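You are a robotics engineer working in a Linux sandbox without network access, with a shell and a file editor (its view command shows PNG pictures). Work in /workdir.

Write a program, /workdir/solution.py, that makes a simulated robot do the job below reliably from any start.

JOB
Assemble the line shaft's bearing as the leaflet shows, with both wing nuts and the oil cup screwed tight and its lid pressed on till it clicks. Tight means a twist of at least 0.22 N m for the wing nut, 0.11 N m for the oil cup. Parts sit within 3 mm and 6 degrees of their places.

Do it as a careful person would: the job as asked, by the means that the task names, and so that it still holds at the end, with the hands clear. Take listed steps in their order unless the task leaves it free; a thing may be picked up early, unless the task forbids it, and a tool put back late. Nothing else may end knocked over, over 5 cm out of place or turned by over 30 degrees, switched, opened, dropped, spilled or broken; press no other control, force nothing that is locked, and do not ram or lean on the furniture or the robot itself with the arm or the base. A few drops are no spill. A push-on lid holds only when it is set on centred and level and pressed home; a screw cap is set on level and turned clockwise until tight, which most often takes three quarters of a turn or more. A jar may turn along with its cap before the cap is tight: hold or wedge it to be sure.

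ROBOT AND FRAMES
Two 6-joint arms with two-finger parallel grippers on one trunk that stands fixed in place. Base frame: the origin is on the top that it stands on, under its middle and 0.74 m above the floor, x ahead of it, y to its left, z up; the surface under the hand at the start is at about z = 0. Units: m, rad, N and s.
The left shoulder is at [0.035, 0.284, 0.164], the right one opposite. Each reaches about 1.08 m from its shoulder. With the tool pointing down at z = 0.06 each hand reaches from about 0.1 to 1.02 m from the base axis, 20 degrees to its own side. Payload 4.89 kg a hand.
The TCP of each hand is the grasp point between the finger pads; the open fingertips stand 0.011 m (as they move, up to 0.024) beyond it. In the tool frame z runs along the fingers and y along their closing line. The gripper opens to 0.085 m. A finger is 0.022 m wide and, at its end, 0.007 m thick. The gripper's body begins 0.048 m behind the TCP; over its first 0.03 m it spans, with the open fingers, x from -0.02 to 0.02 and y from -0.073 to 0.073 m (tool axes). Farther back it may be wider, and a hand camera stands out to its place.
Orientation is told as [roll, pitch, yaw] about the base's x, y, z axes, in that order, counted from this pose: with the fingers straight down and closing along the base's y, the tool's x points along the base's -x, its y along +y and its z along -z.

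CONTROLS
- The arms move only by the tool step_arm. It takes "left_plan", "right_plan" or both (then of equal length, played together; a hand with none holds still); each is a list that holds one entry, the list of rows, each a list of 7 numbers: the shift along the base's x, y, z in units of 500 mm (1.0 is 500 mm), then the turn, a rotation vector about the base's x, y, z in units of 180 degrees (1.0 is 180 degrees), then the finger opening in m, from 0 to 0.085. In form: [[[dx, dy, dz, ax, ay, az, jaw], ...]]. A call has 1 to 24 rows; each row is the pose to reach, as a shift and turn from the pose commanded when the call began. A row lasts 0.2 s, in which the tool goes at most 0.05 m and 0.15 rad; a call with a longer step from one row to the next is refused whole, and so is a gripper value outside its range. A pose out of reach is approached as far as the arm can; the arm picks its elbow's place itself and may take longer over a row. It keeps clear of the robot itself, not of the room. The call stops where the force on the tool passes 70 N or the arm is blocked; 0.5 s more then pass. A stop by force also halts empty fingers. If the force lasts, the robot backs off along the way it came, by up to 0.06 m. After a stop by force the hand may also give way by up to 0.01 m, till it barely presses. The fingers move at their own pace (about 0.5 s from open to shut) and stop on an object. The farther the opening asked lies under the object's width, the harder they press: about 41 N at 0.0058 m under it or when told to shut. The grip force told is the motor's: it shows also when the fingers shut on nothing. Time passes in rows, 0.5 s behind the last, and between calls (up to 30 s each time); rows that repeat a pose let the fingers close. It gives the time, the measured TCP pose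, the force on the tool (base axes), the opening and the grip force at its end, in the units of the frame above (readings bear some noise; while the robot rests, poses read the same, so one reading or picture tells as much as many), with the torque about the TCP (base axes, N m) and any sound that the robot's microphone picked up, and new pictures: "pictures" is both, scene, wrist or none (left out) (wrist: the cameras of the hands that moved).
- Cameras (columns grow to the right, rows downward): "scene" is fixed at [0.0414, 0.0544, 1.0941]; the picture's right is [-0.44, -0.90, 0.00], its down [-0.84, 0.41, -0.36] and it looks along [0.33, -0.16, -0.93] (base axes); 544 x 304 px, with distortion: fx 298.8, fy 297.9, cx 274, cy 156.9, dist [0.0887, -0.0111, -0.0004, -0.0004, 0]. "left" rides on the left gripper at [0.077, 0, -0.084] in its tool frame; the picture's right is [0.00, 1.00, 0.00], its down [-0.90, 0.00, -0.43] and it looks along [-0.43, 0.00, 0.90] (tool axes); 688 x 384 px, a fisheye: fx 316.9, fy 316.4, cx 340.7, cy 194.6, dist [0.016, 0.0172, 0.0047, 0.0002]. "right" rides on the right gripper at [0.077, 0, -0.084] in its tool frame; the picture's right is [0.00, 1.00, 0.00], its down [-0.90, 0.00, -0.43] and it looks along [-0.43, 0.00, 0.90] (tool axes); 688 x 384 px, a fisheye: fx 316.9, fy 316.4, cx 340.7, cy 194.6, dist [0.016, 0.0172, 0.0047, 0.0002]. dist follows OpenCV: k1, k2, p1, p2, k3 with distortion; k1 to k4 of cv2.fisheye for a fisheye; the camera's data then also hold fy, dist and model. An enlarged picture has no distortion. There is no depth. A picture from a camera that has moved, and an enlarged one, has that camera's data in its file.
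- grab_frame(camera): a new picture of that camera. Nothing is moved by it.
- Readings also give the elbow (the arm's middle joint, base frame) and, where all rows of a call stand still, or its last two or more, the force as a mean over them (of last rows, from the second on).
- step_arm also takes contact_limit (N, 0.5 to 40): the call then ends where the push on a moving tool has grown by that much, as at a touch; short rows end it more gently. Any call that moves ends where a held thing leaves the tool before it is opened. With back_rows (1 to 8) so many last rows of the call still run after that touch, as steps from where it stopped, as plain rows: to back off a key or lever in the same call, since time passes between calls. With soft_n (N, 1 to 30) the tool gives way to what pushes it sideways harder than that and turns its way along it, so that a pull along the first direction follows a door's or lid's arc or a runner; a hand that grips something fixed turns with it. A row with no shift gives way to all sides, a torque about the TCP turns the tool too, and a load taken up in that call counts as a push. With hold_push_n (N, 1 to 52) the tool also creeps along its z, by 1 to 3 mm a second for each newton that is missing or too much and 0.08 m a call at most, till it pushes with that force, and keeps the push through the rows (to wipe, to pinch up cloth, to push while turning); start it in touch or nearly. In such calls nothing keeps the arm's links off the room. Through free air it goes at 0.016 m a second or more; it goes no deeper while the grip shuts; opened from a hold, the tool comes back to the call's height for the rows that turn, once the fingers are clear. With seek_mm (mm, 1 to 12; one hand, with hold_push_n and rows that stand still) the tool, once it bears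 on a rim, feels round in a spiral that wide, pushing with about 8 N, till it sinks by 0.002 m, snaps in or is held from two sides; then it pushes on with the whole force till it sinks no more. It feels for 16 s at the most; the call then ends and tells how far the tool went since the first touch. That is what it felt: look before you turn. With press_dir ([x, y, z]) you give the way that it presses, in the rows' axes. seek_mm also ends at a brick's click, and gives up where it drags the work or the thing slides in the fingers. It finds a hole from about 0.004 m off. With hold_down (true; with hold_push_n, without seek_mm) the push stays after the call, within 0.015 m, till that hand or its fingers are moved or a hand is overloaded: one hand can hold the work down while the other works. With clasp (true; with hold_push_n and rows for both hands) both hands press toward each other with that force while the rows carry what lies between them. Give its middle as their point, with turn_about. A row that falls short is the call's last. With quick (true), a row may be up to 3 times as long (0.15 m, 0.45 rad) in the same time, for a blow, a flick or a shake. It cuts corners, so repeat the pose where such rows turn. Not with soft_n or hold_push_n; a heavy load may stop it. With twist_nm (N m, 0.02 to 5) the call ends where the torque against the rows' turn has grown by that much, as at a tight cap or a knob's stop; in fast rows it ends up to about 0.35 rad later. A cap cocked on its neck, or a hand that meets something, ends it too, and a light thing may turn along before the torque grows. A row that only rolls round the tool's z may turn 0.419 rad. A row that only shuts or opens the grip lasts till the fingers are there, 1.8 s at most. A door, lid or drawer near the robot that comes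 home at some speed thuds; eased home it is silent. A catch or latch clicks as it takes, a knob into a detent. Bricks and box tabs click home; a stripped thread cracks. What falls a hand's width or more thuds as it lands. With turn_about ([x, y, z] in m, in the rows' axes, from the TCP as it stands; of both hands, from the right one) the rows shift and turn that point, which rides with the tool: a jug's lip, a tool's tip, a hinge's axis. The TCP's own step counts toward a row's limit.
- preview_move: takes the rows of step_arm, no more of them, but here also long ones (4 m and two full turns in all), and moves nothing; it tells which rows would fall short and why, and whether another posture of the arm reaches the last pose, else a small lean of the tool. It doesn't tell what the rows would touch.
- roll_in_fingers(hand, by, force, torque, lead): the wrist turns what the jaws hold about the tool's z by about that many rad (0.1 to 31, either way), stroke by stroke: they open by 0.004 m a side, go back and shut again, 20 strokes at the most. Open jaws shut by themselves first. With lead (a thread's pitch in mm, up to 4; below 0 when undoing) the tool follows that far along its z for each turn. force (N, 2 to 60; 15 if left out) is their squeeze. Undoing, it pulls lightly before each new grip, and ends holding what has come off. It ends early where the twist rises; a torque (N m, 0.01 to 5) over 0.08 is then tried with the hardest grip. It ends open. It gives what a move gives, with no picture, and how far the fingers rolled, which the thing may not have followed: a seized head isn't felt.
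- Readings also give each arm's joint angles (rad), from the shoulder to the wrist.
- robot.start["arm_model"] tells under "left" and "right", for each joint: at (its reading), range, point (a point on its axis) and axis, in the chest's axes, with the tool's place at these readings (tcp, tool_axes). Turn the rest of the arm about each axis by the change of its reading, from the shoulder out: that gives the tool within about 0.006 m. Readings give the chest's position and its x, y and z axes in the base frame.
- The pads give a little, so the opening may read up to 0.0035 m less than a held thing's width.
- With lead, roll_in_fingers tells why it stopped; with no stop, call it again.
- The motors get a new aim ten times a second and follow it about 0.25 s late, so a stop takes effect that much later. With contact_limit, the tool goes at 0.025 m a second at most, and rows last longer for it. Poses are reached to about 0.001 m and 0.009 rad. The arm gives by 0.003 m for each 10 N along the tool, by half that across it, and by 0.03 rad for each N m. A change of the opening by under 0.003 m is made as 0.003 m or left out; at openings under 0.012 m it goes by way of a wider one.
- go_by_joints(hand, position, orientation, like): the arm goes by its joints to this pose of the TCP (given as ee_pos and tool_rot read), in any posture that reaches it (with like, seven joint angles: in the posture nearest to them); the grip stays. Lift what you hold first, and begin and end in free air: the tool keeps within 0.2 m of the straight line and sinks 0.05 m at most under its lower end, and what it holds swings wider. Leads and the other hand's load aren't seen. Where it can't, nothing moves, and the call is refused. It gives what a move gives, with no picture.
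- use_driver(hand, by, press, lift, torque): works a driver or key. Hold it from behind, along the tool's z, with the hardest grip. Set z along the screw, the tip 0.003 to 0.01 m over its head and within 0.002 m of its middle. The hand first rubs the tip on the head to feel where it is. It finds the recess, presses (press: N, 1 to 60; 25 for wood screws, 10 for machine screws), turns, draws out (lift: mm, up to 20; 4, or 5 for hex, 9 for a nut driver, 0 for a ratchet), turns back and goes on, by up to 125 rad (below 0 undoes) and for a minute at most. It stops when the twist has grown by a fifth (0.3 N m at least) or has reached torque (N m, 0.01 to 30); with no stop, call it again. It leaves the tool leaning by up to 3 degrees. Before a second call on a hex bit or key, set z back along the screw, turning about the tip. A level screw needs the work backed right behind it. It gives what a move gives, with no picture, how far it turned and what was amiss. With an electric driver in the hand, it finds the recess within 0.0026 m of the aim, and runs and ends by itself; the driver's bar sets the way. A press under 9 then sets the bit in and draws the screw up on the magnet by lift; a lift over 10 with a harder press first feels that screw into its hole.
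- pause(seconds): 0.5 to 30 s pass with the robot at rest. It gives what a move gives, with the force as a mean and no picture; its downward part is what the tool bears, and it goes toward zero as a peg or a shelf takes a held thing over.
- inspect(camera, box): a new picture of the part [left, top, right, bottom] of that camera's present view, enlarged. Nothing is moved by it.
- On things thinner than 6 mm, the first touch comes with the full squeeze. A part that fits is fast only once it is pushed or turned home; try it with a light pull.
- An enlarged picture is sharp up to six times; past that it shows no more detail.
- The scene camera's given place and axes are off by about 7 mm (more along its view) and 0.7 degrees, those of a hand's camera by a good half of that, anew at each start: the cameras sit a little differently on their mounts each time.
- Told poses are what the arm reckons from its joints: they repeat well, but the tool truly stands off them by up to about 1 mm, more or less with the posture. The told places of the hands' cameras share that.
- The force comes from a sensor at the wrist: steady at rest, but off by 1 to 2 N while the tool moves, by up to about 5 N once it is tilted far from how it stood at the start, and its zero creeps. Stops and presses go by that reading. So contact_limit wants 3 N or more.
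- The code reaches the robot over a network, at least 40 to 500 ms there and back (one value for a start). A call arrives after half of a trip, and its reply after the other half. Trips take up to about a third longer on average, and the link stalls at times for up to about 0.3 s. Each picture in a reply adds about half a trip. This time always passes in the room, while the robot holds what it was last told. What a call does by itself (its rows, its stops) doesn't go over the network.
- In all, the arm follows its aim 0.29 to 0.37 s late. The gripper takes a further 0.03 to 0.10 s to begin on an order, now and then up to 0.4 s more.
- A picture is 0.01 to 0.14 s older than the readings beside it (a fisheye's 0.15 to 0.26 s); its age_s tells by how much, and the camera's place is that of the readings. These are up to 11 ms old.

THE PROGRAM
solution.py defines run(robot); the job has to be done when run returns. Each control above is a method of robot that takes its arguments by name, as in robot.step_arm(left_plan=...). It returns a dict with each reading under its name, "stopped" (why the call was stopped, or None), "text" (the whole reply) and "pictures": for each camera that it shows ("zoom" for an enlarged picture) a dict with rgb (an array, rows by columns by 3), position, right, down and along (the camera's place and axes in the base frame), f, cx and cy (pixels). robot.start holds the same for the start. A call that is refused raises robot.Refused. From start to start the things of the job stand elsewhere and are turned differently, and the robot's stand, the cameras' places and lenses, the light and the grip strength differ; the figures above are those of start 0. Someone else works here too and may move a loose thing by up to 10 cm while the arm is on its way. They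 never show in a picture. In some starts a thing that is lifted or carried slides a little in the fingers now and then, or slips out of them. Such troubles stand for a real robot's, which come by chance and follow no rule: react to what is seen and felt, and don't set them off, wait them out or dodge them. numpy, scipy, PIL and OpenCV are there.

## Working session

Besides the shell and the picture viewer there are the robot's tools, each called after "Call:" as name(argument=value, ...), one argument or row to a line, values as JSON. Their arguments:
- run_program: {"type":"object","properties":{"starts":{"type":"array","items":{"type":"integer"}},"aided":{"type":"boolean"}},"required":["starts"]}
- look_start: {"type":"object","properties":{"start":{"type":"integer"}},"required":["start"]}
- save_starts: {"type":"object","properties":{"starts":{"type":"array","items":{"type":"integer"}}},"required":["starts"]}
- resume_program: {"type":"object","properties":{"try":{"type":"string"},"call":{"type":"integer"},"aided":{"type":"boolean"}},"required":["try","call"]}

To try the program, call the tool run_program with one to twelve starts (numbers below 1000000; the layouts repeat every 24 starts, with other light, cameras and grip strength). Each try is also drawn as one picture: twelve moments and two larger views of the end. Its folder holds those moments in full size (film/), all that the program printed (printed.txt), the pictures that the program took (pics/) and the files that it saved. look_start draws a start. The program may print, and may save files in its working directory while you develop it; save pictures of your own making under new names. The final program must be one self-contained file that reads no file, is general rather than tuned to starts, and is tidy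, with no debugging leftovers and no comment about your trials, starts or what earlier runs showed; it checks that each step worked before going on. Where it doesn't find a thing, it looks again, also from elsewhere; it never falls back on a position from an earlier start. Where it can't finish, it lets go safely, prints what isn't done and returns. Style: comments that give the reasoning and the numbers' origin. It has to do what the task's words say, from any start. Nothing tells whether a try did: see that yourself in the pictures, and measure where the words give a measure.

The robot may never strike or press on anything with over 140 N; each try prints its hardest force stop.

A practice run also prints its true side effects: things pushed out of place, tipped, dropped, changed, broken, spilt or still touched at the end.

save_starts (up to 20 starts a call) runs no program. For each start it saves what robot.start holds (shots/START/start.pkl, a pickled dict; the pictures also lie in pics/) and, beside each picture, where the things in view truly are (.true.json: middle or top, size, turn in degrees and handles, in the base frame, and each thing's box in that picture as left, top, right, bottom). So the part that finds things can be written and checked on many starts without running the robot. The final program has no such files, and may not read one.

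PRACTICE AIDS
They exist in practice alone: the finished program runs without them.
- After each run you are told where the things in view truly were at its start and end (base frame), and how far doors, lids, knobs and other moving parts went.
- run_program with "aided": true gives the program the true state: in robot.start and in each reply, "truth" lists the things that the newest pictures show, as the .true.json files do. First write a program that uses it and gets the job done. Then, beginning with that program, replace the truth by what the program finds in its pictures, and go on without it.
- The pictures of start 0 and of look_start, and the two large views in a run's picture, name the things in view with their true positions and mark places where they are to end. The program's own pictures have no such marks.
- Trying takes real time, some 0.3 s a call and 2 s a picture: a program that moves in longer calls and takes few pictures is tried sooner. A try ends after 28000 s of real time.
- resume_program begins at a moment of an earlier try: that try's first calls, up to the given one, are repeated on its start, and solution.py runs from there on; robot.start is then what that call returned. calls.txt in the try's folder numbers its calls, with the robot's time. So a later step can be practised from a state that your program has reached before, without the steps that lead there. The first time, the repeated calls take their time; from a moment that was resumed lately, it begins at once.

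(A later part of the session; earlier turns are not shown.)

```bash
cd /workdir; cat dev/p6_find.py dev/p7_grasp.py
```

```text
# ------------------------------------------------------------ finding things

BINS = 8  # edge directions told apart in the search
UNSEEN = 0.35  # what an edge counts for where a view can't tell
SURE, DOUBTFUL = 0.52, 0.38  # merits in wide pictures: beyond doubt, and worth a closer look
MIDDLE_HEIGHT = 0.011  # a lying part's middle is about so far above what it lies on


def plan_view(view, corner, cell, size, height, others=()):
    """The picture thrown on a level plane, rows along x and columns along y; and the part of
    it that is not hidden."""
    fine = np.linalg.norm(view.eye - (*corner + cell * np.array(size) / 2, height)) / view.f
    level = int(np.clip(np.log2(cell / fine) + 0.3, 0, 3))
    i, j = np.meshgrid(np.arange(size[0]), np.arange(size[1]), indexing='ij')
    points = np.stack([corner[0] + cell * i, corner[1] + cell * j, height + 0 * i], -1)
    image = sample(view.image(level), view.project(points) / 2 ** level)
    sparse = points[2::5, 2::5]
    seen = view.shows(sparse)
    for other in others:
        back = inv(other.T)
        seen[seen] = ~other.shape.hides(apply(back, sparse[seen]), apply(back, view.eye))
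    return image, cv2.resize(seen.astype(np.uint8), size[::-1], interpolation=cv2.INTER_NEAREST) > 0


def edge_maps(view, corner, cell, size, height, others):
    """For each direction, how clear an edge across it lies near each cell of a level plane."""
    image, seen = plan_view(view, corner, cell / 2, (2 * size, 2 * size), height, others)
    gx, gy = colour_slopes(image)
    xx, xy, yy = ((a * b).sum(-1) for a, b in ((gx, gx), (gx, gy), (gy, gy)))
    strength = np.sqrt(xx + yy)
    maps = []
    for a in circle(2 * BINS)[:BINS]:
        c, s = np.float32(np.cos(a)), np.float32(np.sin(a))
        normal = s * s * xx + 2 * s * c * xy + c * c * yy
        sides = [cv2.warpAffine(strength, np.float32([[1, 0, k * s], [0, 1, k * c]]), strength.shape)
                 for k in (-1, 1)]
        clear = (normal / (xx + yy + 1e-9)) ** 4 * normal / (normal + FAINT ** 2)
        clear *= strength >= np.maximum(*sides)
        # The poses tried are some way apart, so an edge also counts, for less, further off.
        clear = np.max([share * cv2.dilate(clear, cv2.getStructuringElement(cv2.MORPH_ELLIPSE, (k, k)))
                        for share, k in ((1.0, 3), (0.8, 5), (0.45, 7))], 0)
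        maps.append(np.where(seen, clear, UNSEEN)[::2, ::2])
    return np.uint8(255 * np.array(maps))


@functools.cache
def attitudes(kind):
    """The rotations in which a thing may lie, and the height of its middle over its foot."""
    shape = shapes()[kind]
    if shape.radius > 0.1:
        R = turn(circle(90)[:90 // shape.fold, None] * Z)
    else:
        up = np.vstack([sphere(330), Z, -Z])  # the room's z in the part's frame, 11 degrees apart
        around = np.arctan2(up[:, 1], up[:, 0]) % (2 * np.pi)
        up = up[around < 2 * np.pi / shape.fold] if shape.fold else (
            heading(np.linspace(-0.5, 0.5, 21) * np.pi)[:, [0, 2, 1]])
        up = up[up[:, 2] > -0.01] if shape.flips else up
        tilts = np.swapaxes(frame(Y + 0.01 * X, up)[:, :3, :3], 1, 2)
        R = (turn(circle(36)[:, None] * Z)[:, None] @ tilts).reshape(-1, 3, 3)
    height = -(R[:, 2] @ (shape.skin - shape.middle).T).min(1)
    lying = height < height.min() + 0.02  # nothing long stays standing on end
    return R[lying], height[lying]


def search(kind, views, around, span, others=(), floor=0.005, count=8):
    """Rough poses of a thing with its middle within 'span' of a place, the likeliest first.

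    Its edges, in every attitude, are slid over the pictures' edges. Its foot is taken to be
    within 5 mm of 'floor', which covers both the table and the boards on it."""
    shape = shapes()[kind]
    R, height = attitudes(kind)
    cell = max(shape.radius / 24, 0.9 * MM)
    level = floor + np.median(height + R[:, 2] @ (shape.points.mean(0) - shape.middle))
    rises = (-0.005, 0.0, 0.005)
    slants = [(around[:2] - v.eye[:2]) / (v.eye[2] - level) for v in views]
    inner, spare = int(span / cell) + 1, int(np.abs(slants).max() * rises[-1] / cell) + 1
    reach = inner + spare
    size = 2 * (reach + int(1.5 * shape.radius / cell))
    corner = around[:2] - cell * size / 2
    middles = np.c_[np.tile(around[:2], (len(R), 1)), floor + height]
    totals = np.zeros((len(rises), len(R), 2 * inner + 1, 2 * inner + 1), np.float32)
    for view, slant in zip(views, slants):
        windows = np.lib.stride_tricks.sliding_window_view(
            edge_maps(view, corner, cell, size, level, others), (2 * reach + 1,) * 2, (1, 2))
        sights = (np.einsum('nij,ni->nj', R, view.eye - middles) @ shape.SIGHTS.T).argmax(1)
        k, length = (np.array(a) for a in zip(*map(shape.sketch, sights)))
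        rays = (shape.points[k] - shape.middle) @ R.transpose(0, 2, 1) + middles[:, None] - view.eye
        across = np.cross(shape.tangent[k] @ R.transpose(0, 2, 1), rays)
        bins = np.rint(np.arctan2(across[..., 1], across[..., 0]) * BINS / np.pi).astype(int) % BINS
        spots = view.eye[:2] + rays[..., :2] * (level - view.eye[2]) / rays[..., 2:]
        cells = np.clip(np.rint((spots - corner) / cell).astype(int) - reach, 0, size - 2 * reach - 1)
        sums = np.zeros((len(R), 2 * reach + 1, 2 * reach + 1), np.uint16)
        for n in range(k.shape[1]):
            sums += windows[bins[:, n], cells[:, n, 0], cells[:, n, 1]]
        # Of two equally clear outlines the longer one explains more.
        score = (sums / np.float32(255 * k.shape[1]) - UNSEEN) * np.float32(length ** 0.5)[:, None, None]
        for total, rise in zip(totals, rises):
            i, j = spare + np.rint(slant * rise / cell).astype(int)
            total += score[:, i:i + 2 * inner + 1, j:j + 2 * inner + 1]
    flat = totals.transpose(1, 0, 2, 3).reshape(len(R), -1)
    order = np.argsort(-flat.max(1))[:400]
    rise, i, j = np.unravel_index(flat[order].argmax(1), totals[:, 0].shape)
    middles = middles[order] + np.c_[(i - inner) * cell, (j - inner) * cell, np.take(rises, rise)]
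    poses, found = pose(R[order], middles) @ shift(-shape.middle), []
    while len(poses) and len(found) < count:
        found.append(poses[0])
        poses = poses[shape.apart(poses[0], poses) > 0.35 * shape.radius]
    return found


def locate(kind, views, around, span, others=(), floor=0.005, count=8):
    """The thing near a place, as the views show it best."""
    cell = max(shapes()[kind].radius / 24, 0.9 * MM)
    things = [Thing(kind, T) for T in search(kind, views, around, span, others, floor, count)]
    for thing in things:
        fit([thing], views, [3 * cell, 2.5 * cell, 2 * cell, 1.5 * cell, 1.5 * MM, 1.2 * MM], others)
    best = max(things, key=lambda t: t.match)
    fit([best], views, [1.2 * MM, 0.9 * MM, 0.9 * MM], others)
    return best


# Typical colours, as log(red / green) and log(green / blue).
HUES = {'gold': (0.45, 1.15), 'copper': (0.85, 0.85), 'steel': (0.17, 0.22), 'boxwood': (0.2, 0.53),
        'green': (-0.17, 0.4), 'table': (0.41, 0.73), 'board': (0.03, 0.31)}
MADE_OF = {'brass': 'gold', 'shaft': 'steel', 'spacer': 'boxwood', 'yoke': 'green', 'nut': 'gold',
           'cup': 'gold', 'lid': 'copper'}


def hue(rgb):
    return -np.diff(np.log(rgb + 6.0), axis=-1)


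def clues(views, known, floor, low, high):
    """Places in a rectangle where the views show edges of many directions that no known thing
    explains, just above a floor; each with how much of each colour lies there."""
    corner, cell, height = np.array(low), 1.5 * MM, floor + MIDDLE_HEIGHT
    size = tuple(np.rint((high - corner) / cell).astype(int).tolist())
    tall = [t for t in known if t.kind == 'leaflet']
    total, weight = np.zeros(size + (1 + len(HUES),), np.float32), np.zeros(size, np.float32)
    for view in views:
        image, seen = plan_view(view, corner, cell, size, height, tall)
        seen = cv2.erode(seen.astype(np.float32), np.ones((7, 7)))
        explained = np.zeros(size, np.uint8)
        for thing in known:
            pixels = view.project(apply(thing.T, Edges(view, thing.shape, thing.T, most=9999).points))
            for i, j in np.rint((view.ground(pixels, height)[:, :2] - corner) / cell).astype(int).tolist():
                cv2.circle(explained, (j, i), 3, 1, -1)
        gx, gy = colour_slopes(image)
        xx, xy, yy = ((a * b).sum(-1) for a, b in ((gx, gx), (gx, gy), (gy, gy)))
        scale = seen * (1 - explained) / (xx + yy + (2 * FAINT) ** 2)
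        edgy = (xx + yy) * scale
        xx, xy, yy = (cv2.GaussianBlur(m * scale, (0, 0), 6) for m in (xx, xy, yy))
        cornered = (xx + yy) / 2 - np.hypot((xx - yy) / 2, xy)
        nearest = np.square(hue(image)[..., None, :] - np.float32(list(HUES.values()))).sum(-1).argmin(-1)
        colours = cv2.GaussianBlur(np.eye(len(HUES), dtype=np.float32)[nearest] * edgy[..., None], (0, 0), 9)
        trust = cv2.GaussianBlur(seen, (0, 0), 6) ** 2
        total += np.dstack([cornered, colours]) * trust[..., None]
        weight += trust
    total /= weight[..., None] + 0.3
    peaks = np.argwhere((total[..., 0] == ndimage.maximum_filter(total[..., 0], 17)) & (total[..., 0] > 0.06))
    return [(np.r_[corner + cell * p, height], dict(zip(HUES, total[(*p,)][0] * total[(*p,)][1:])))
            for p in peaks]


def colour_fits(thing, views):
    """How well the colour within the thing's outline suits what it is made of, 0 to 1."""
    shape = thing.shape
    inner = shape.low + np.random.default_rng(0).random((1500, 3)) * (shape.high - shape.low)
    inner = apply(thing.T, inner[shape.distance(inner) < -MM])
    hues = [hue(sample(v.rgb, v.project(inner)[None])[0])[v.shows(inner)] for v in views]
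    if not sum(map(len, hues)):
        return 0.0
    off = np.median(np.concatenate(hues), 0) - HUES[MADE_OF[thing.kind]]
    return np.exp(-np.sum(np.square(off / (0.4, 0.6))))


def nearest_views(views, point, count):
    showing = [v for v in views if v.shows(point + 0.012 * np.array([X, -X, Y, -Y])).mean() > 0.7]
    return sorted(showing, key=lambda v: np.linalg.norm(v.eye - point) ** 2 / (v.eye - point)[2])[:count]


def identify(views, known, wanted, places, phantoms):
    """The wanted kinds of part among the clues. Clues of a fitting colour are tried first.
    'phantoms' are earlier finds that a close look did not bear out."""
    tries = sorted(((amounts[colour], colour, tuple(place)) for place, amounts in places
                    for colour in {MADE_OF[kind] for kind in wanted}), reverse=True)
    found, chosen, tried = [], [], collections.Counter()
    for _, colour, place in tries:
        place, sure = np.array(place), [t for t in chosen if t.merit > SURE]
        missing = collections.Counter(wanted) - collections.Counter(t.kind for t in sure)
        kinds = [kind for kind in missing if MADE_OF[kind] == colour]
        near = nearest_views(views, place, 3)
        if (not kinds or len(near) < 2 or tried[colour] > 6 + 2 * len(kinds)
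                or any(np.linalg.norm(t.middle - place) < t.shape.radius
                       and t.distance(place + np.outer([-0.008, 0, 0.008], Z)).min() < 0.007 for t in sure)):
            continue
        tried[colour] += 1
        for kind in [kind for kind in set(wanted) if MADE_OF[kind] == colour]:
            thing = locate(kind, near, place, 0.005 + 0.65 * shapes()[kind].radius, known,
                           place[2] - MIDDLE_HEIGHT, 4)
            thing.merit = thing.match * colour_fits(thing, near) ** 0.5
            if thing.merit > SURE or all(np.linalg.norm(t.middle - thing.middle) > 0.02 for t in phantoms):
                found.append(thing)
        chosen = []
        for thing in sorted(found, key=lambda t: (0.3 - t.merit) * t.shape.radius ** 0.5):
            if (thing.merit > DOUBTFUL and [t.kind for t in chosen].count(thing.kind) < wanted.count(thing.kind)
                    and not any(overlap(thing, t) for t in chosen + known)):
                chosen.append(thing)
    return chosen


def overlap(a, b):
    """Whether two things could not both be where they are."""
    depth = -min(a.distance(apply(b.T, b.shape.skin)).min(), b.distance(apply(a.T, a.shape.skin)).min())
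    return depth > 0.004 or (np.linalg.norm(a.middle - b.middle) < 0.01 and b.kind in MADE_OF)


# ----------------------------------------------------------- choosing a grasp

def stretch(a, b):
    """Points on a line in a part's x-z plane, in mm."""
    return np.linspace((a[0], 0, a[1]), (b[0], 0, b[1]), 9) * MM


def cross_patch(half, low, high):
    return np.vstack([stretch((-half, (low + high) / 2), (half, (low + high) / 2)), stretch((0, low), (0, high))])


# Where the pads can take each part: the directions of closing (degrees round its z axis from
# its y axis), the width there in mm, and the patch that should lie between the pads.
PINCHES = {
    'brass': [([0], 51.8, cross_patch(7, -23, -14)), ([90], 38, cross_patch(8, -7, -1))],
    'shaft': [([0], 25, stretch((0, -9), (0, 9)))],
    'spacer': [([0], 26, stretch((0, 1), (0, 11)))],
    'yoke': [(range(0, 180, 45), 27, stretch((0, 24), (0, 38))), ([0], 39.4, cross_patch(9, 10, 20))],
    'nut': [([0], 18.5, stretch((0, 3), (0, 11))), ([90], 43.8, stretch((0, 12.5), (0, 21)))],
    'cup': [(range(0, 60, 15), 29.8, stretch((0, 19), (0, 37)))],
    'lid': [([0], 14, stretch((0, 13), (0, 20))), ([0], 32, stretch((0, 6.5), (0, 8.5)))],
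}
PAD_HALF = 0.011
PARTING = 0.07  # how far a hand stands back from a part in the other hand


class Grasps:
    """The ways to hold a kind of part. tools[twin, way, variant] is the tool's pose in the
    part's frame: a way is a pinch and a slant of the fingers, and its variants differ in
    where on the pads the part lies."""

    def __init__(self, kind):
        shape = shapes()[kind]
        beyond, aside = (a.ravel() * MM for a in np.meshgrid(np.arange(0, 12.1, 1.5), [0, -4, 4, -7, 7]))
        tools, widths, costs, axial = [], [], [], []
        for directions, width, patch in PINCHES[kind]:
            width, middle = width * MM, patch.mean(0)
            for direction, slant in itertools.product(np.radians(directions), circle(24)):
                facing = spin(direction * Z) @ shift(middle) @ spin(slant * Y) @ pose(DOWN)
                T = facing @ shift(np.c_[aside, 0 * aside, beyond - fingertip(width)])
                on_pad = apply(inv(T) @ spin(direction * Z), patch)
                inside = np.minimum(fingertip(width) - on_pad[..., 2], PAD_HALF + MM - np.abs(on_pad[..., 0]))
                cover = np.clip((inside - MM) / (3 * MM), 0, 1).mean(1)
                # Only the pads may touch the part, and only where they are meant to.
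                skin = apply(inv(T), shape.skin)
                free = ((gripper_distance(width, skin, skip=4).min(1) > 2 * MM)
                        & (shape.distance(apply(T, pad_points(width, 7))).min(1) > -1.1 * MM)
                        & (shape.distance(apply(T, pad_points(width + 2 * RELEASE, 7))).min(1) > 1.5 * MM))
                cost = np.where(free & (cover > 0.35), 2 * (1 - cover) + 30 * np.abs(aside) + 10 * beyond, np.inf)
                if np.isfinite(cost).any():
                    tools.append(T), widths.append(width), costs.append(cost)
                    axial.append((slant == 0) & (aside == 0) & (width == PINCHES[kind][0][1] * MM))
        self.tools = shape.twins()[:, None, None] @ np.array(tools)
        self.width, self.cost, self.axial = np.array(widths), np.array(costs), np.array(axial)


grasps = functools.cache(Grasps)


@functools.cache
def pad_points(jaw, across=3):
    """Points on the ends of the two pads."""
    x, y, z = np.meshgrid(np.linspace(-PAD_HALF, PAD_HALF, across), [0, 0.007], np.linspace(0, 0.02, across))
    one = np.c_[x.ravel(), y.ravel() + jaw / 2, fingertip(jaw) - z.ravel()]
    return np.vstack([one, one * (1, -1, 1)])


def hand_gap(tool, jaw, things):
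    """The least distance of the hand from the table and the things."""
    least = distance_from(things, apply(tool, gripper_points(jaw)), 0.01).min()
    for thing in things:
        if thing.distance(tool[:3, 3]) < 0.15:
            least = min(least, gripper_distance(jaw, apply(inv(tool) @ thing.T, thing.shape.skin)).min())
    return least


def tightness(room):
    """The cost of passing so close to something. The arm's own error is about 1 mm."""
    return np.where(room > 0.4 * MM, np.maximum(0, 1 - room / (4 * MM)) ** 2, np.inf)


def rate_roughly(arm, kind, T, things, spare):
    """The cost of every grasp on a part at this pose, by reach, slant and room for the pads."""
    table = grasps(kind)
    tools = T @ table.tools
    tilt = angle(tools[:, :, 0, :3, 2], -Z)
    cost = np.where((tilt < 1.25)[..., None], table.cost + 1.2 * tilt[..., None] ** 2, np.inf)
    q = arm.solve(tools[:, :, 0])
    with np.errstate(invalid='ignore'):
        body = np.nan_to_num(arm.self_clearance(arm.spheres(q)[1]), nan=-1)
    cost += np.where(body > -0.01, 40 * np.maximum(0, 0.025 - body), np.inf)[..., None]
    for width in set(table.width):
        k = np.isfinite(cost) & (table.width == width)[:, None]
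        if k.any():
            points = np.vstack([pad_points(width), pad_points(width + 2 * spare)])
            cost[k] += tightness(distance_from(things, apply(tools[k], points), 0.005).min(1))
    return cost


def rate_closely(arm, tool, width, spare, things, part):
    """The cost of coming in along the fingers with so much spare opening a side, and shutting."""
    way = np.array([back(tool, by) for by in (0, 0.012, 0.025, STAND_OFF)])
    q = arm.solve(way)
    if np.isnan(q).any():
        return np.inf
    body, links, _ = arm.clearances(q, things, arm.other.solve(arm.other.rest))
    if body.min() < -0.01 or links.min() < 0.008:
        return np.inf
    jaw = min(WIDE, width + 2 * spare)
    room = min([hand_gap(tool, width, things)] + [hand_gap(T, jaw, things + [part] * bool(part)) for T in way])
    return float(tightness(room)) + 40 * max(0, 0.025 - body.min())


Pick = collections.namedtuple('Pick', 'cost arm grasp width spare')


def best_ways(cost, count):
    """Indices of the cheapest grasps, one variant of each way."""
    variant, least = cost.argmin(-1), cost.min(-1)
    order = np.argsort(least, axis=None)[:count]
    return [(t, w, variant[t, w]) for t, w in zip(*np.unravel_index(order, least.shape)) if np.isfinite(least[t, w])]


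def shunning(tools, failed):
    """The cost of coming as a try did that failed."""
    return sum(1.5 * np.exp(-np.square(tools - tool)[..., :3, :3].sum((-1, -2)) / 0.3) for tool in failed)


def checked(arm, part, things, candidates, count):
    """The first few of the candidates (cost, grasp, width) that the whole arm has room for."""
    found = []
    for cost, grasp, width in candidates:
        extra, spare = min((rate_closely(arm, part.T @ grasp, width, s, things, part), s) for s in SPARES)
        if np.isfinite(extra):
            found.append(Pick(cost + extra, arm, grasp, width, spare))
        if len(found) == count:
            break
    return sorted(found, key=lambda pick: pick.cost)


def picks(arm, part, things, failed, later, count):
    """The best ways for an arm to pick a part up; 'later' is what each will cost afterwards."""
    table = grasps(part.kind)
    cost = rate_roughly(arm, part.kind, part.T, things, SPARES[1]) + later
    cost += shunning(part.T @ table.tools, failed)
    return checked(arm, part, things, [(cost[k], table.tools[k], table.width[k[1]])
                                       for k in best_ways(cost, 150)], count)


def rough_picks(arm, part, things, failed):
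    """Any pinches that will lift a part out of a tight spot, worked out from its shape: the
    pads must meet it at two opposite places that lie well within their faces."""
    points = apply(part.T, part.shape.points[::1 + len(part.shape.points) // 900]) - part.middle
    downs = [np.sin(s) * heading(a) - np.cos(s) * Z for s in (0, 0.25, 0.5) for a in circle(8 if s else 1)]
    aside, deep = (a.reshape(-1, 1) * MM for a in np.meshgrid(np.arange(-12, 13, 3), np.arange(4, 24)))
    found = []
    for T in frame(heading(circle(24))[:, None], downs, part.middle).reshape(-1, 4, 4):
        x, y, z = (points @ T[:3, :3]).T
        tip = z.min() + deep
        within = np.minimum(PAD_HALF - np.abs(x - aside), tip - z)
        spots, reach, inset = [], [], []
        for side in (-y, y):
            out = np.where(within > 0, side, -1)
            touching = out > out.max(1, keepdims=True) - 0.4 * MM
            spots.append(touching @ np.c_[x, z] / touching.sum(1, keepdims=True))
            reach.append(out.max(1))
            inset.append(np.where(touching, within, 0).max(1))
        width, inset = np.round(sum(reach), 3), np.minimum(*inset)
        skew = np.linalg.norm(spots[0] - spots[1], axis=1) / np.maximum(width, MM)
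        good = (inset > 1.5 * MM) & (skew < 0.3) & (width > 0.004) & (width < 0.07)
        cost = 4 * skew + 20 * np.abs(sum(spots)[:, 0]) + 2 * tightness(inset) + angle(T[:3, 2], -Z) ** 2
        for k in np.flatnonzero(good)[np.argsort(cost[good])]:
            tool = T @ shift([aside[k, 0], (reach[1][k] - reach[0][k]) / 2, tip[k, 0] - fingertip(width[k])])
            pads = np.vstack([pad_points(width[k]), pad_points(width[k] + 2 * SPARES[1])])
            extra = tightness(distance_from(things, apply(tool, pads), 0.005).min())
            if np.isfinite(extra):
                found.append((cost[k] + extra + shunning(tool, failed), inv(part.T) @ tool, width[k]))
                break
    return checked(arm, part, things, sorted(found, key=first)[:100], 5)


def hands_apart(giver, taker):
    """The least gap between two hands on one part, while one comes in and the other leaves."""
    least = np.inf
    for a, b in ((giver, taker), (taker, giver)):
        points = np.vstack([gripper_points(a.width + 2 * SPARES[1]) - by * Z for by in (0, 0.02)]
                           + [gripper_points(a.width)])
        least = min(least, gripper_distance(b.width, apply(inv(b.grasp) @ a.grasp, points[::2])).min())
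    return least


def meeting(giver, taker, part, things):
    """The cost of the best pose in the air for a part to change hands in, and that pose. It is
    kept low, near and over a free spot, in case the part falls."""
    line = unit(giver.grasp[:3, 2] - taker.grasp[:3, 2])
    own = frame(taker.grasp[:3, 0] + 0.1 * taker.grasp[:3, 1], line, part.shape.middle)
    towards = -np.sign(giver.arm.base[1])
    lines = unit([(x, towards, z) for x in (-0.6, 0, 0.6) for z in (-0.4, 0, 0.4)])
    places = np.array(list(itertools.product((0.28, 0.36, 0.44), (-0.2, -0.1, 0, 0.1, 0.2), (0.14, 0.19, 0.26))))
    poses = shift(places)[:, None, None] @ frame(X, lines)[:, None] @ spin(circle(12)[:, None] * Z) @ inv(own)
    poses = poses.reshape(-1, 4, 4)
    q = [pick.arm.solve(back(poses @ pick.grasp, by)) for pick in (giver, taker) for by in (0, PARTING)]
    valid = ~np.isnan(q).any((0, 2))
    poses, q = poses[valid], np.array(q)[:, valid]
    middles = apply(poses, part.shape.middle)
    cost = (4 * middles[:, 2] + np.linalg.norm(middles - part.middle, axis=1)
            + 0.5 * (distance_from(things, middles * (1, 1, 0) + 0.04 * Z) < 0.03)
            + sum(0.5 * (a[:, 4] - np.pi / 2) ** 2 + 0.05 * np.abs(a[:, 5]) for a in q[::2]))
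    order = np.argsort(cost)[:900]
    for batch in np.array_split(order, len(order) // 30 + 1):
        good = np.ones(len(batch), bool)
        for pick, postures in zip((giver, giver, taker, taker), q[:, batch]):
            if good.any():
                body, links, hand = pick.arm.clearances(postures[good], things, pick.arm.other.solve(pick.arm.other.rest))
                good[good] = (body > 0.02) & (links > 0.035) & (hand > 0.035)
        a, b = (pick.arm.spheres(postures[batch])[1] for pick, postures in zip((giver, taker), q[::2]))
        apart = np.linalg.norm(a[:, :, None] - b[:, None], axis=-1) - Arm.RADII[:, None] - Arm.RADII
        apart[:, 36:, 36:] = np.inf  # the hands themselves are checked by their boxes
        for k in batch[good & (apart.min((1, 2)) > 0.04)]:
            return cost[k], poses[k]
    return np.inf, None
```

```bash
cd /workdir; sed -n 1,400p dev/p8_job.py
```

```text
# ------------------------------------------------------------------ the steps

class Step:
    """One part and where it goes: on which step's part, and at which pose (mm) in its frame.
    It comes straight down from 'hover' above that, and the first grip ends 'short' of it."""

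    def __init__(self, name, kind, on, place, hover, attitude=np.eye(3), short=0):
        self.name, self.kind, self.on = name, kind, on
        self.place = pose(attitude, np.array(place) * MM)
        self.hover, self.short = hover * MM, short * MM
        self.part, self.done = None, False

    @property
    def target(self):
        return self.on.part.T @ self.place

    def above(self, height):
        return shift(height * Z) @ self.target

    def misfit(self, part):
        """How far a part is beside and above the place, and how far it is turned out of it."""
        off = part.middle - apply(self.target, part.shape.middle)
        if self.kind in TIGHT:  # a screwed part may end at any turn
            turned = angle(part.T[:3, 2], Z)
        else:
            turned = min(gap(part.T, T)[1] for T in self.target @ part.shape.twins(120))
        return np.linalg.norm(off[:2]), off[2], turned

    def begun(self, part):
        """Whether a part sits on the place, even if it is not yet screwed or pressed home."""
        beside, above, turned = self.misfit(part)
        return beside < 0.003 and -0.003 < above < self.short + 0.003 and turned < np.radians(8)

    def home(self, part):
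        """Within the task's 3 mm and 6 degrees, less a margin for what the cameras may miss."""
        beside, above, turned = self.misfit(part)
        return np.hypot(beside, above) < 0.0024 and turned < np.radians(5)


def leaflet_steps():
    """The pedestal and the leaflet's steps, in its order. The heights are those of the stacked
    parts; nuts, cup and lid stop short where their thread or rim first touches."""
    base = Step('pedestal', 'pedestal', None, (0, 0, 0), 0)
    yoke = Step('yoke', 'yoke', base, (0, 0, 77.4), 29)
    cup = Step('oil cup', 'cup', yoke, (0, 0, 33.4), 10, short=4.2)
    studs = (('first', -60), ('second', 60))
    return base, [
        Step('lower half brass', 'brass', base, (0, 0, 65.2), 25),
        # The fingers must reach past the shaft's middle, which will lie level with the
        # brass's top. So it is let go just above its groove.
        Step('shaft', 'shaft', base, (0, 0, 64.8), 22, turn(np.pi / 2 * X), short=4.5),
        Step('upper half brass', 'brass', base, (0, 0, 65.5), 22, DOWN),
        *[Step(f'{nth} spacer', 'spacer', base, (x, 0, 66), 40) for nth, x in studs],
        yoke,
        *[Step(f'{nth} wing nut', 'nut', base, (x, 0, 89.8), 16, short=9.3) for nth, x in studs],
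        cup,
        Step('lid', 'lid', cup, (0, 0, 32.5), 11, short=3.2)]


TIGHT = {'nut': 0.22, 'cup': 0.11}  # N m, from the task


# ------------------------------------------------------------------- looking

FLAT = (1e-3, 1e-3, 0.2, 0.03, 0.03, 3e-4)  # the leeway of what stands flat on the table,
STEADY = (1e-3, 1e-3, 0.01, 0.002, 0.002, 3e-4)  # of that once it has been measured,
SEATED = (0.01, 0.01, 0.02, 0.0015, 0.0015, 0.001)  # and of a mounted part
# A thing that is where it is believed to be matches by 0.65 to 0.95, a wrong one by about 0.3.
CLEAR, FAIR = 0.52, 0.42
LEDGES = (0.024, 0.036, 0.046, 0.066, 0.078, 0.094, 0.113, 0.145)  # where a fallen part may rest on the assembly


class Lookout:
    """Knows where things are, and keeps that up to date."""

    def __init__(self, robot):
        self.things, self.phantoms = [], []
        self.arms = left, right = [Arm(robot, name, self.things) for name in ('left', 'right')]
        left.other, right.other = right, left
        self.base, self.steps = leaflet_steps()
        self.surveys, self.stale = 0, True

    def others(self, thing):
        return [t for t in self.things if t is not thing]

    def assembly(self):
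        return [s.part for s in (self.base, *self.steps) if s.part]

    def loose(self, kind):
        return [t for t in self.things if t.kind == kind and t not in self.assembly()]

    def missing(self):
        """The kinds of part that are still needed and not found."""
        needed = collections.Counter(s.kind for s in self.steps)
        return list((needed - collections.Counter(t.kind for t in self.things)).elements())

    def nearest_arm(self, thing):
        return min(self.arms, key=lambda a: np.linalg.norm(a.base - thing.middle))

    def ride_along(self):
        """What is mounted goes where the pedestal goes."""
        for step in self.steps:
            if step.done:
                twins = spin(circle(120)[:, None] * Z) if step.kind in TIGHT else step.part.shape.twins(60)
                step.part.T = min(step.target @ twins, key=lambda T: gap(T, step.part.T)[1])

    def confirm(self, kind, T, view, reach, others):
        """How well a thing still shows where it is believed to be."""
        check = Thing(kind, T, (0.02, 0.02, 0.02, reach, reach, MM))
        fit([check], [view], reach * np.array([2, 1.5, 1, 1]), others)
        return check.match

    def aim_camera(self, arm, eye, at, yaw, half):
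        arm.jaw = WIDE
        arm.travel(frame(heading(np.array(yaw)), at - eye, eye) @ inv(LENS))
        arm.pause(SETTLE)
        return arm.picture(at, half)

    def overview(self, arm, stations):
        """Wide pictures from above everything on the table. The stations (eye, middle of the
        picture, yaw) are given for the left arm. Each new survey looks from somewhere else."""
        views, mirror = [], np.array([1, -arm.side, 1])
        aside = 0.05 * heading(np.array(2.1 * self.surveys)) * bool(self.surveys)
        arm.other.park()
        for eye, at, yaw in stations:
            with contextlib.suppress(Trouble):
                views.append(self.aim_camera(arm, (np.r_[eye, 0.42] + aside) * mirror,
                                             (np.r_[at, 0] + aside) * mirror, -arm.side * yaw, 1.0))
        return views

    def place_standing(self, kind, views, around, span):
        """Find a large thing that stands flat on the table, and enter it."""
        known = [t for t in self.things if t.kind == kind]
        poses = search(kind, views, np.array(around), span, floor=0, count=4) + [t.T for t in known]
        found = [Thing(kind, shift(-T[2, 3] * Z) @ T, FLAT) for T in poses]
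        for thing in found:
            # The cameras may sit some millimetres off their given places.
            fit([thing], views, np.array([20, 16, 12, 10, 8, 6, 4, 3, 3]) * MM, wobble=3 * MM)
        best = max(found, key=lambda t: t.match)
        if best.match < CLEAR:
            raise Trouble(f'the {kind} is not found')
        if not known:
            self.things.append(best)
            return best
        known[0].T = min(best.T @ best.shape.twins(), key=lambda T: gap(T, known[0].T)[1])
        known[0].leeway = FLAT
        return known[0]

    def measure_pedestal(self, views):
        """Fit the pedestal closely and, while it is bare, the cameras' true mounts with it."""
        pedestal, bare = self.base.part, len(self.assembly()) == 1
        mounts = [arm.mount for arm in self.arms]
        fit([pedestal], views, np.array([12, 10, 8, 6, 5, 4, 3, 3, 2, 2, 1.5, 1.5, 1.2, 1.2, 1.2]) * MM,
            self.assembly(), calibrate=bare)
        self.ride_along()
        if (len({v.arm for v in views}) < 2 or min(
                self.confirm('pedestal', pedestal.T, v, 1.5 * MM, self.assembly()[1:]) for v in views) < CLEAR):
            for arm, mount in zip(self.arms, mounts):
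                arm.mount = mount
            raise Trouble('the pictures of the pedestal do not agree')

    def find_parts(self, views, floors, low, high):
        """Enter those of the missing parts that the views show in a rectangle."""
        feet = [(arm.base[:2], 0.085) for arm in self.arms] + [((0, 0), 0.11)]
        places = [clue for floor in floors for clue in clues(views, self.things, floor, low, high)
                  if all(np.linalg.norm(clue[0][:2] - at) > radius for at, radius in feet)]
        self.things += identify(views, self.things, self.missing(), places, self.phantoms)

    def survey(self):
        """Find everything on the table."""
        wide, near = [], []
        try:
            for arm in self.arms:
                views = self.overview(arm, [((0.28, 0.40), (0.30, 0.38), 0), ((0.40, 0.30), (0.33, 0.31), -1.57),
                                            ((0.34, 0.04), (0.31, 0.06), -2.4), ((0.22, 0.12), (0.36, 0.12), 0.3)])
                if not wide:
                    self.base.part = self.place_standing('pedestal', views[-2:], (0.3, 0), 0.22)
                    self.ride_along()
                    self.place_standing('leaflet', views, (0.56, 0), 0.24)
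                self.place_standing(arm.name + ' board', views, (0.3, -0.28 * arm.side), 0.2)
                middle = self.base.part.middle
                for sight, yaw in (((0.5, 0, -1), 0), ((0, 0, -1), 1.4), ((0, -0.8, -1), -1.57)):
                    eye = middle - 0.28 * unit(sight) * (1, -arm.side, 1)
                    with contextlib.suppress(Trouble):
                        near.append(self.aim_camera(arm, eye, middle, -arm.side * yaw, 0.135))
                wide += views
        finally:
            self.surveys += 1
        self.measure_pedestal(near)
        standing = [t for t in self.things if t.kind not in MADE_OF]
        fit([t for t in standing if t is not self.base.part], wide, np.array([10, 8, 6, 4, 3, 3]) * MM)
        for thing in standing:
            thing.leeway = STEADY
        self.things[:] = standing + self.assembly()[1:]
        self.find_parts(wide, [0.005], (0, -0.66), (0.7, 0.66))
        # What is still missing may have fallen on the pedestal, or rolled away.
        if self.missing():
            middle = self.base.part.middle[:2]
            self.find_parts(near, (0.005, *LEDGES), middle - 0.15, middle + 0.15)
        for arm in self.arms:
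            if self.missing():
                far = self.overview(arm, [((0.5, 0.42), (0.62, 0.4), 0), ((0.6, 0.34), (0.62, 0.42), 1.0),
                                          ((0.32, 0.46), (0.12, 0.5), -1.57), ((0.3, 0.1), (0.08, 0.14), -2.4)])
                self.find_parts(wide + far, [0.005], (-0.1, -0.72), (0.9, 0.72))
        self.stale = False

    def glance(self, arm):
        """Make sure that the tall things, which the arms steer round, still stand where they did."""
        arm.other.park()
        pedestal, leaflet = self.base.part, self.loose('leaflet')[0]
        # The fingers fill the picture's far part, so it is aimed just past the leaflet's foot.
        at = apply(leaflet.T, -0.085 * X)
        view = self.aim_camera(arm, np.array([at[0] - 0.15, at[1] - 0.03 * arm.side, 0.48]), at, 0.0, 1.0)
        self.stale = (self.confirm('pedestal', pedestal.T, view, 3 * MM, self.assembly()[1:]) < CLEAR
                      or self.confirm('leaflet corners', leaflet.T, view, 4 * MM, self.assembly()) < CLEAR)

    def two_looks(self, arm, point, half, slants):
        """Close pictures from two sides."""
        arm.other.park()
        arm.jaw = WIDE
        view = arm.look(point, half, slants=slants)
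        return [view, arm.look(point, half, slants=slants, cost=lambda tools: 10.0 * (
            angle(apply(tools, LENS[:3, 3]) - point, view.eye - point) < 0.5))]

    def examine(self, part):
        """Measure closely how a loose part lies. One that isn't there is struck off."""
        middle, others = part.middle, self.others(part)
        floor = max(0.005, apply(part.T, part.shape.skin)[:, 2].min())
        self.things.remove(part)
        self.stale = True
        views = self.two_looks(self.nearest_arm(part), middle, part.shape.radius + 0.03, (0, 0.3, 0.55))
        for span in (0.014, 0.035):
            seen = locate(part.kind, views, middle, span, others, floor)
            if seen.match > CLEAR and not any(overlap(seen, t) for t in others):
                part.T, part.leeway, self.stale = seen.T, seen.leeway, False
                self.things.append(part)
                # Where a board's edge runs matters to a millimetre if the fingers pass by it.
                beside = [t for t in others if 'board' in t.kind and t.distance(part.middle) < 0.04]
                fit([part, *beside], views, np.array([3, 2, 1.5, 1.2, 1, 1]) * MM, self.things)
                return views
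        self.phantoms.append(part)
        raise Trouble(f'the {part.kind} is not where it was')

    def gauge(self, arm, views, mate=None):
        """Measure how the part lies in the hand, where it may have turned or slid; and from the
        same pictures where its mate is."""
        part, tried = arm.held, []
        arm.check_load()
        pad = shift((fingertip(arm.span) - 0.006) * Z)
        moves = [np.eye(4)] + [move(by * sign) for move, by in (
            (spin, 0.15 * Y), (shift, 0.004 * Z), (shift, 0.005 * X), (spin, 0.25 * Z), (spin, 0.35 * Y),
            (shift, 0.008 * Z)) for sign in (1, -1)]
        for move in moves:
            tried.append(Thing(part.kind, arm.tool @ pad @ move @ inv(pad) @ arm.grip))
            fit(tried[-1:], views, np.array([4, 3, 2.5, 2, 1.5, 1.2]) * MM, self.others(part))
            if tried[-1].match > 0.7:
                break
        part.T = max(tried, key=lambda t: t.match).T
        fit([part] + [mate] * bool(mate), views, np.array([3, 2.5, 2, 1.5, 1.2, 0.9, 0.9]) * MM, self.things)
        if mate and mate.match < FAIR:
            self.stale = True
            raise Trouble(f'the {mate.kind} is not where it was')
        if part.match < FAIR:
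            raise Trouble(f'the {part.kind} is not seen in the hand')
        arm.grip = inv(arm.tool) @ part.T

    def inspect(self, arm, step):
        """Measure how the step's part sits on its mate. One that is not on its place at all
        counts as loose again."""
        part, mate = step.part, step.on.part
        place = apply(step.target, part.shape.middle)
        views = self.two_looks(arm, place, max(part.shape.radius + 0.02, 0.05), (0.55, 0.8))
        turns = circle(24)[:24 // part.shape.fold] if step.kind in TIGHT else [0]
        twin = min(part.shape.twins(), key=lambda T: gap(step.target @ T, part.T)[1])
        tried = [Thing(step.kind, step.above(up) @ twin @ spin(a * Z))
                 for up in np.arange(0, step.short + 0.0051, 0.005) for a in turns]
        for thing in tried:
            fit([thing], views, np.array([5, 4, 3, 2, 1.5, 1.2]) * MM, self.others(part))
        best = max(tried, key=lambda t: t.match)
        part.T, part.leeway = best.T, best.leeway
        fit([part, mate], views, np.array([2.5, 2, 1.5, 1.2, 1, 1]) * MM, self.things)
        if mate.match < FAIR:
            self.stale = True
            raise Trouble(f'the {mate.kind} is not where it was')
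        if part.match < FAIR or not step.begun(part):
            step.part = None
            raise Trouble(f'the {step.name} is not on its place')


# ------------------------------------------------------------------- handling

FIRM = 0.014  # asked for so much less than a thing's width, the jaws give their full force
FORK = 0.024  # the opening at which the fingers straddle a nut's hub
SLACK = 0.7  # how far they then turn before their edges meet its wings
SWEEP = np.pi + SLACK + 0.4  # the wrist's turn for one stroke and for tightening at its end


class Handler(Lookout):
    """Picks parts up, passes them from hand to hand and puts them down."""

    def __init__(self, robot):
        super().__init__(robot)
        self.tried = []  # the tool's poses in this step's earlier picks

    def wound_up(self, arm, tool, axis, things):
        """The cost of the best roll about a screw's axis to begin strokes from, and the tool there."""
        tools = screwed(tool, axis, circle(32))
        q = arm.solve(tools)
        valid = ~np.isnan(q).any(1)
        room = np.full(32, -1.0)
        body, links, _ = arm.clearances(q[valid], things, arm.other.solve(arm.other.rest))
        room[valid] = np.minimum(body, links - 0.01)
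        strokes = (np.arange(32)[:, None] + np.arange(int(SWEEP / circle(32)[1]) + 2)) % 32
        rolls, room = q[strokes, 5], room[strokes].min(1)
        cost = 40 * np.maximum(0, 0.03 - room) + 0.1 * np.abs(rolls).max(1)
        cost = np.where((room > 0) & (np.abs(np.diff(rolls)) < 1).all(1), cost, np.inf)
        return cost.min(), tools[cost.argmin()]

    def placing(self, arm, step, part, grip, width):
        """The cost of the best tool pose that sets the part, held so, in its place; and that pose."""
        ghost, things = Thing(step.kind, step.above(step.short)), self.others(part)
        tools = ghost.T @ part.shape.twins() @ inv(grip)
        if step.kind in TIGHT:
            ways = [self.wound_up(arm, tools[0], ghost.T[:3, 3], things)]
        else:
            # The camera should face away from the other arm, which watches from the far side.
            ways = zip(0.1 * np.abs(arm.solve(tools)[:, 5]) + 0.4 * (1 + arm.side * tools[:, 1, 0]), tools)
        found = [(np.inf, None)]
        for cost, tool in sorted((way for way in ways if way[0] < np.inf), key=first):
            ghost.T = tool @ grip
            cost += rate_closely(arm, tool, width, RELEASE, things, ghost)
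            if cost < np.inf and not np.isnan(arm.solve(shift((step.hover + 0.05) * Z) @ tool)).any():
                found.append((cost, tool))
            if len(found) > 3:
                break
        return min(found, key=first)

    def plan(self, step, part):
        """The pick and, if the part has to change hands, the second grasp and where; or None."""
        table, things, plans, later = grasps(step.kind), self.others(part), [], {}
        for arm in self.arms:
            cost = rate_roughly(arm, step.kind, step.above(step.short), things, RELEASE).min(0)
            # What is turned or pressed home has to be held along its axis.
            later[arm] = np.where(table.axial | (step.kind not in (*TIGHT, 'lid')), cost, np.inf)
            far = 3 * np.linalg.norm(arm.base - part.middle)
            for pick in picks(arm, part, things, self.tried, later[arm] - np.minimum(table.cost, 9), 5):
                cost = pick.cost + far + self.placing(arm, step, part, inv(pick.grasp), pick.width)[0]
                plans.append((cost, pick, None, None))
        # No hand-over is cheaper than this, so a direct plan below it ends the search.
        if min(map(first, plans), default=np.inf) > 6.5:
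            near = self.nearest_arm(part)
            plans += (self.plan_passes(near, step, part, later[near.other])
                      or self.plan_passes(near.other, step, part, later[near]))
        best = min(plans, key=first, default=[np.inf])
        return best[1:] if best[0] < np.inf else None

    def plan_passes(self, arm, step, part, later):
        """Plans in which this arm picks the part up and the other mounts it."""
        table, things = grasps(step.kind), self.others(part)
        takers = []
        for _, w, v in best_ways(later[None], 5):
            cost = later[w, v] + self.placing(arm.other, step, part, inv(table.tools[0, w, v]), table.width[w])[0]
            takers += [Pick(cost, arm.other, T, table.width[w], SPARES[1])
                       for T in table.tools[:, w, v] if cost < np.inf]
        if not takers:
            return []

        def crowding(spread):
            """The hands need a right angle between them, and are best at about 125 degrees."""
            return np.where(spread > 1.4, 0.5 * (spread - 2.2) ** 2, np.inf)

        spreads = angle(table.tools[:, :, :1, None, :3, 2], np.array([t.grasp[:3, 2] for t in takers]))
        pairs, plans = [], []
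        for giver in picks(arm, part, things, self.tried, crowding(spreads).min(-1), 16):
            for taker in takers:
                cost = giver.cost + taker.cost + crowding(angle(giver.grasp[:3, 2], taker.grasp[:3, 2]))
                if cost < np.inf and (room := hands_apart(giver, taker)) > 1.5 * MM:
                    pairs.append((cost + tightness(room), giver, taker))
        for cost, giver, taker in sorted(pairs, key=first)[:12]:
            extra, where = meeting(giver, taker, part, things)
            if where is not None:
                plans.append((cost + extra + 2, giver, taker, where))
            if len(plans) == 3:
                break
        return plans

    def take(self, pick, part, tool):
        """Come in along the fingers, feeling for anything in the way, and shut them on the part."""
        arm = pick.arm
        arm.set_jaw(pick.width + 2 * pick.spare)
        arm.arrive(back(tool, 0.025))
        left = arm.feel_to(tool, 0.003)
        if left > 0.002:
            arm.withdraw()
            raise Trouble(f'the fingers met something on the way to the {part.kind}')
        if left > 0.1 * MM:  # they touch the table, and reach further as they shut
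            arm.line(back(arm.aim, 0.7 * MM))
        arm.set_jaw(pick.width - FIRM)
```

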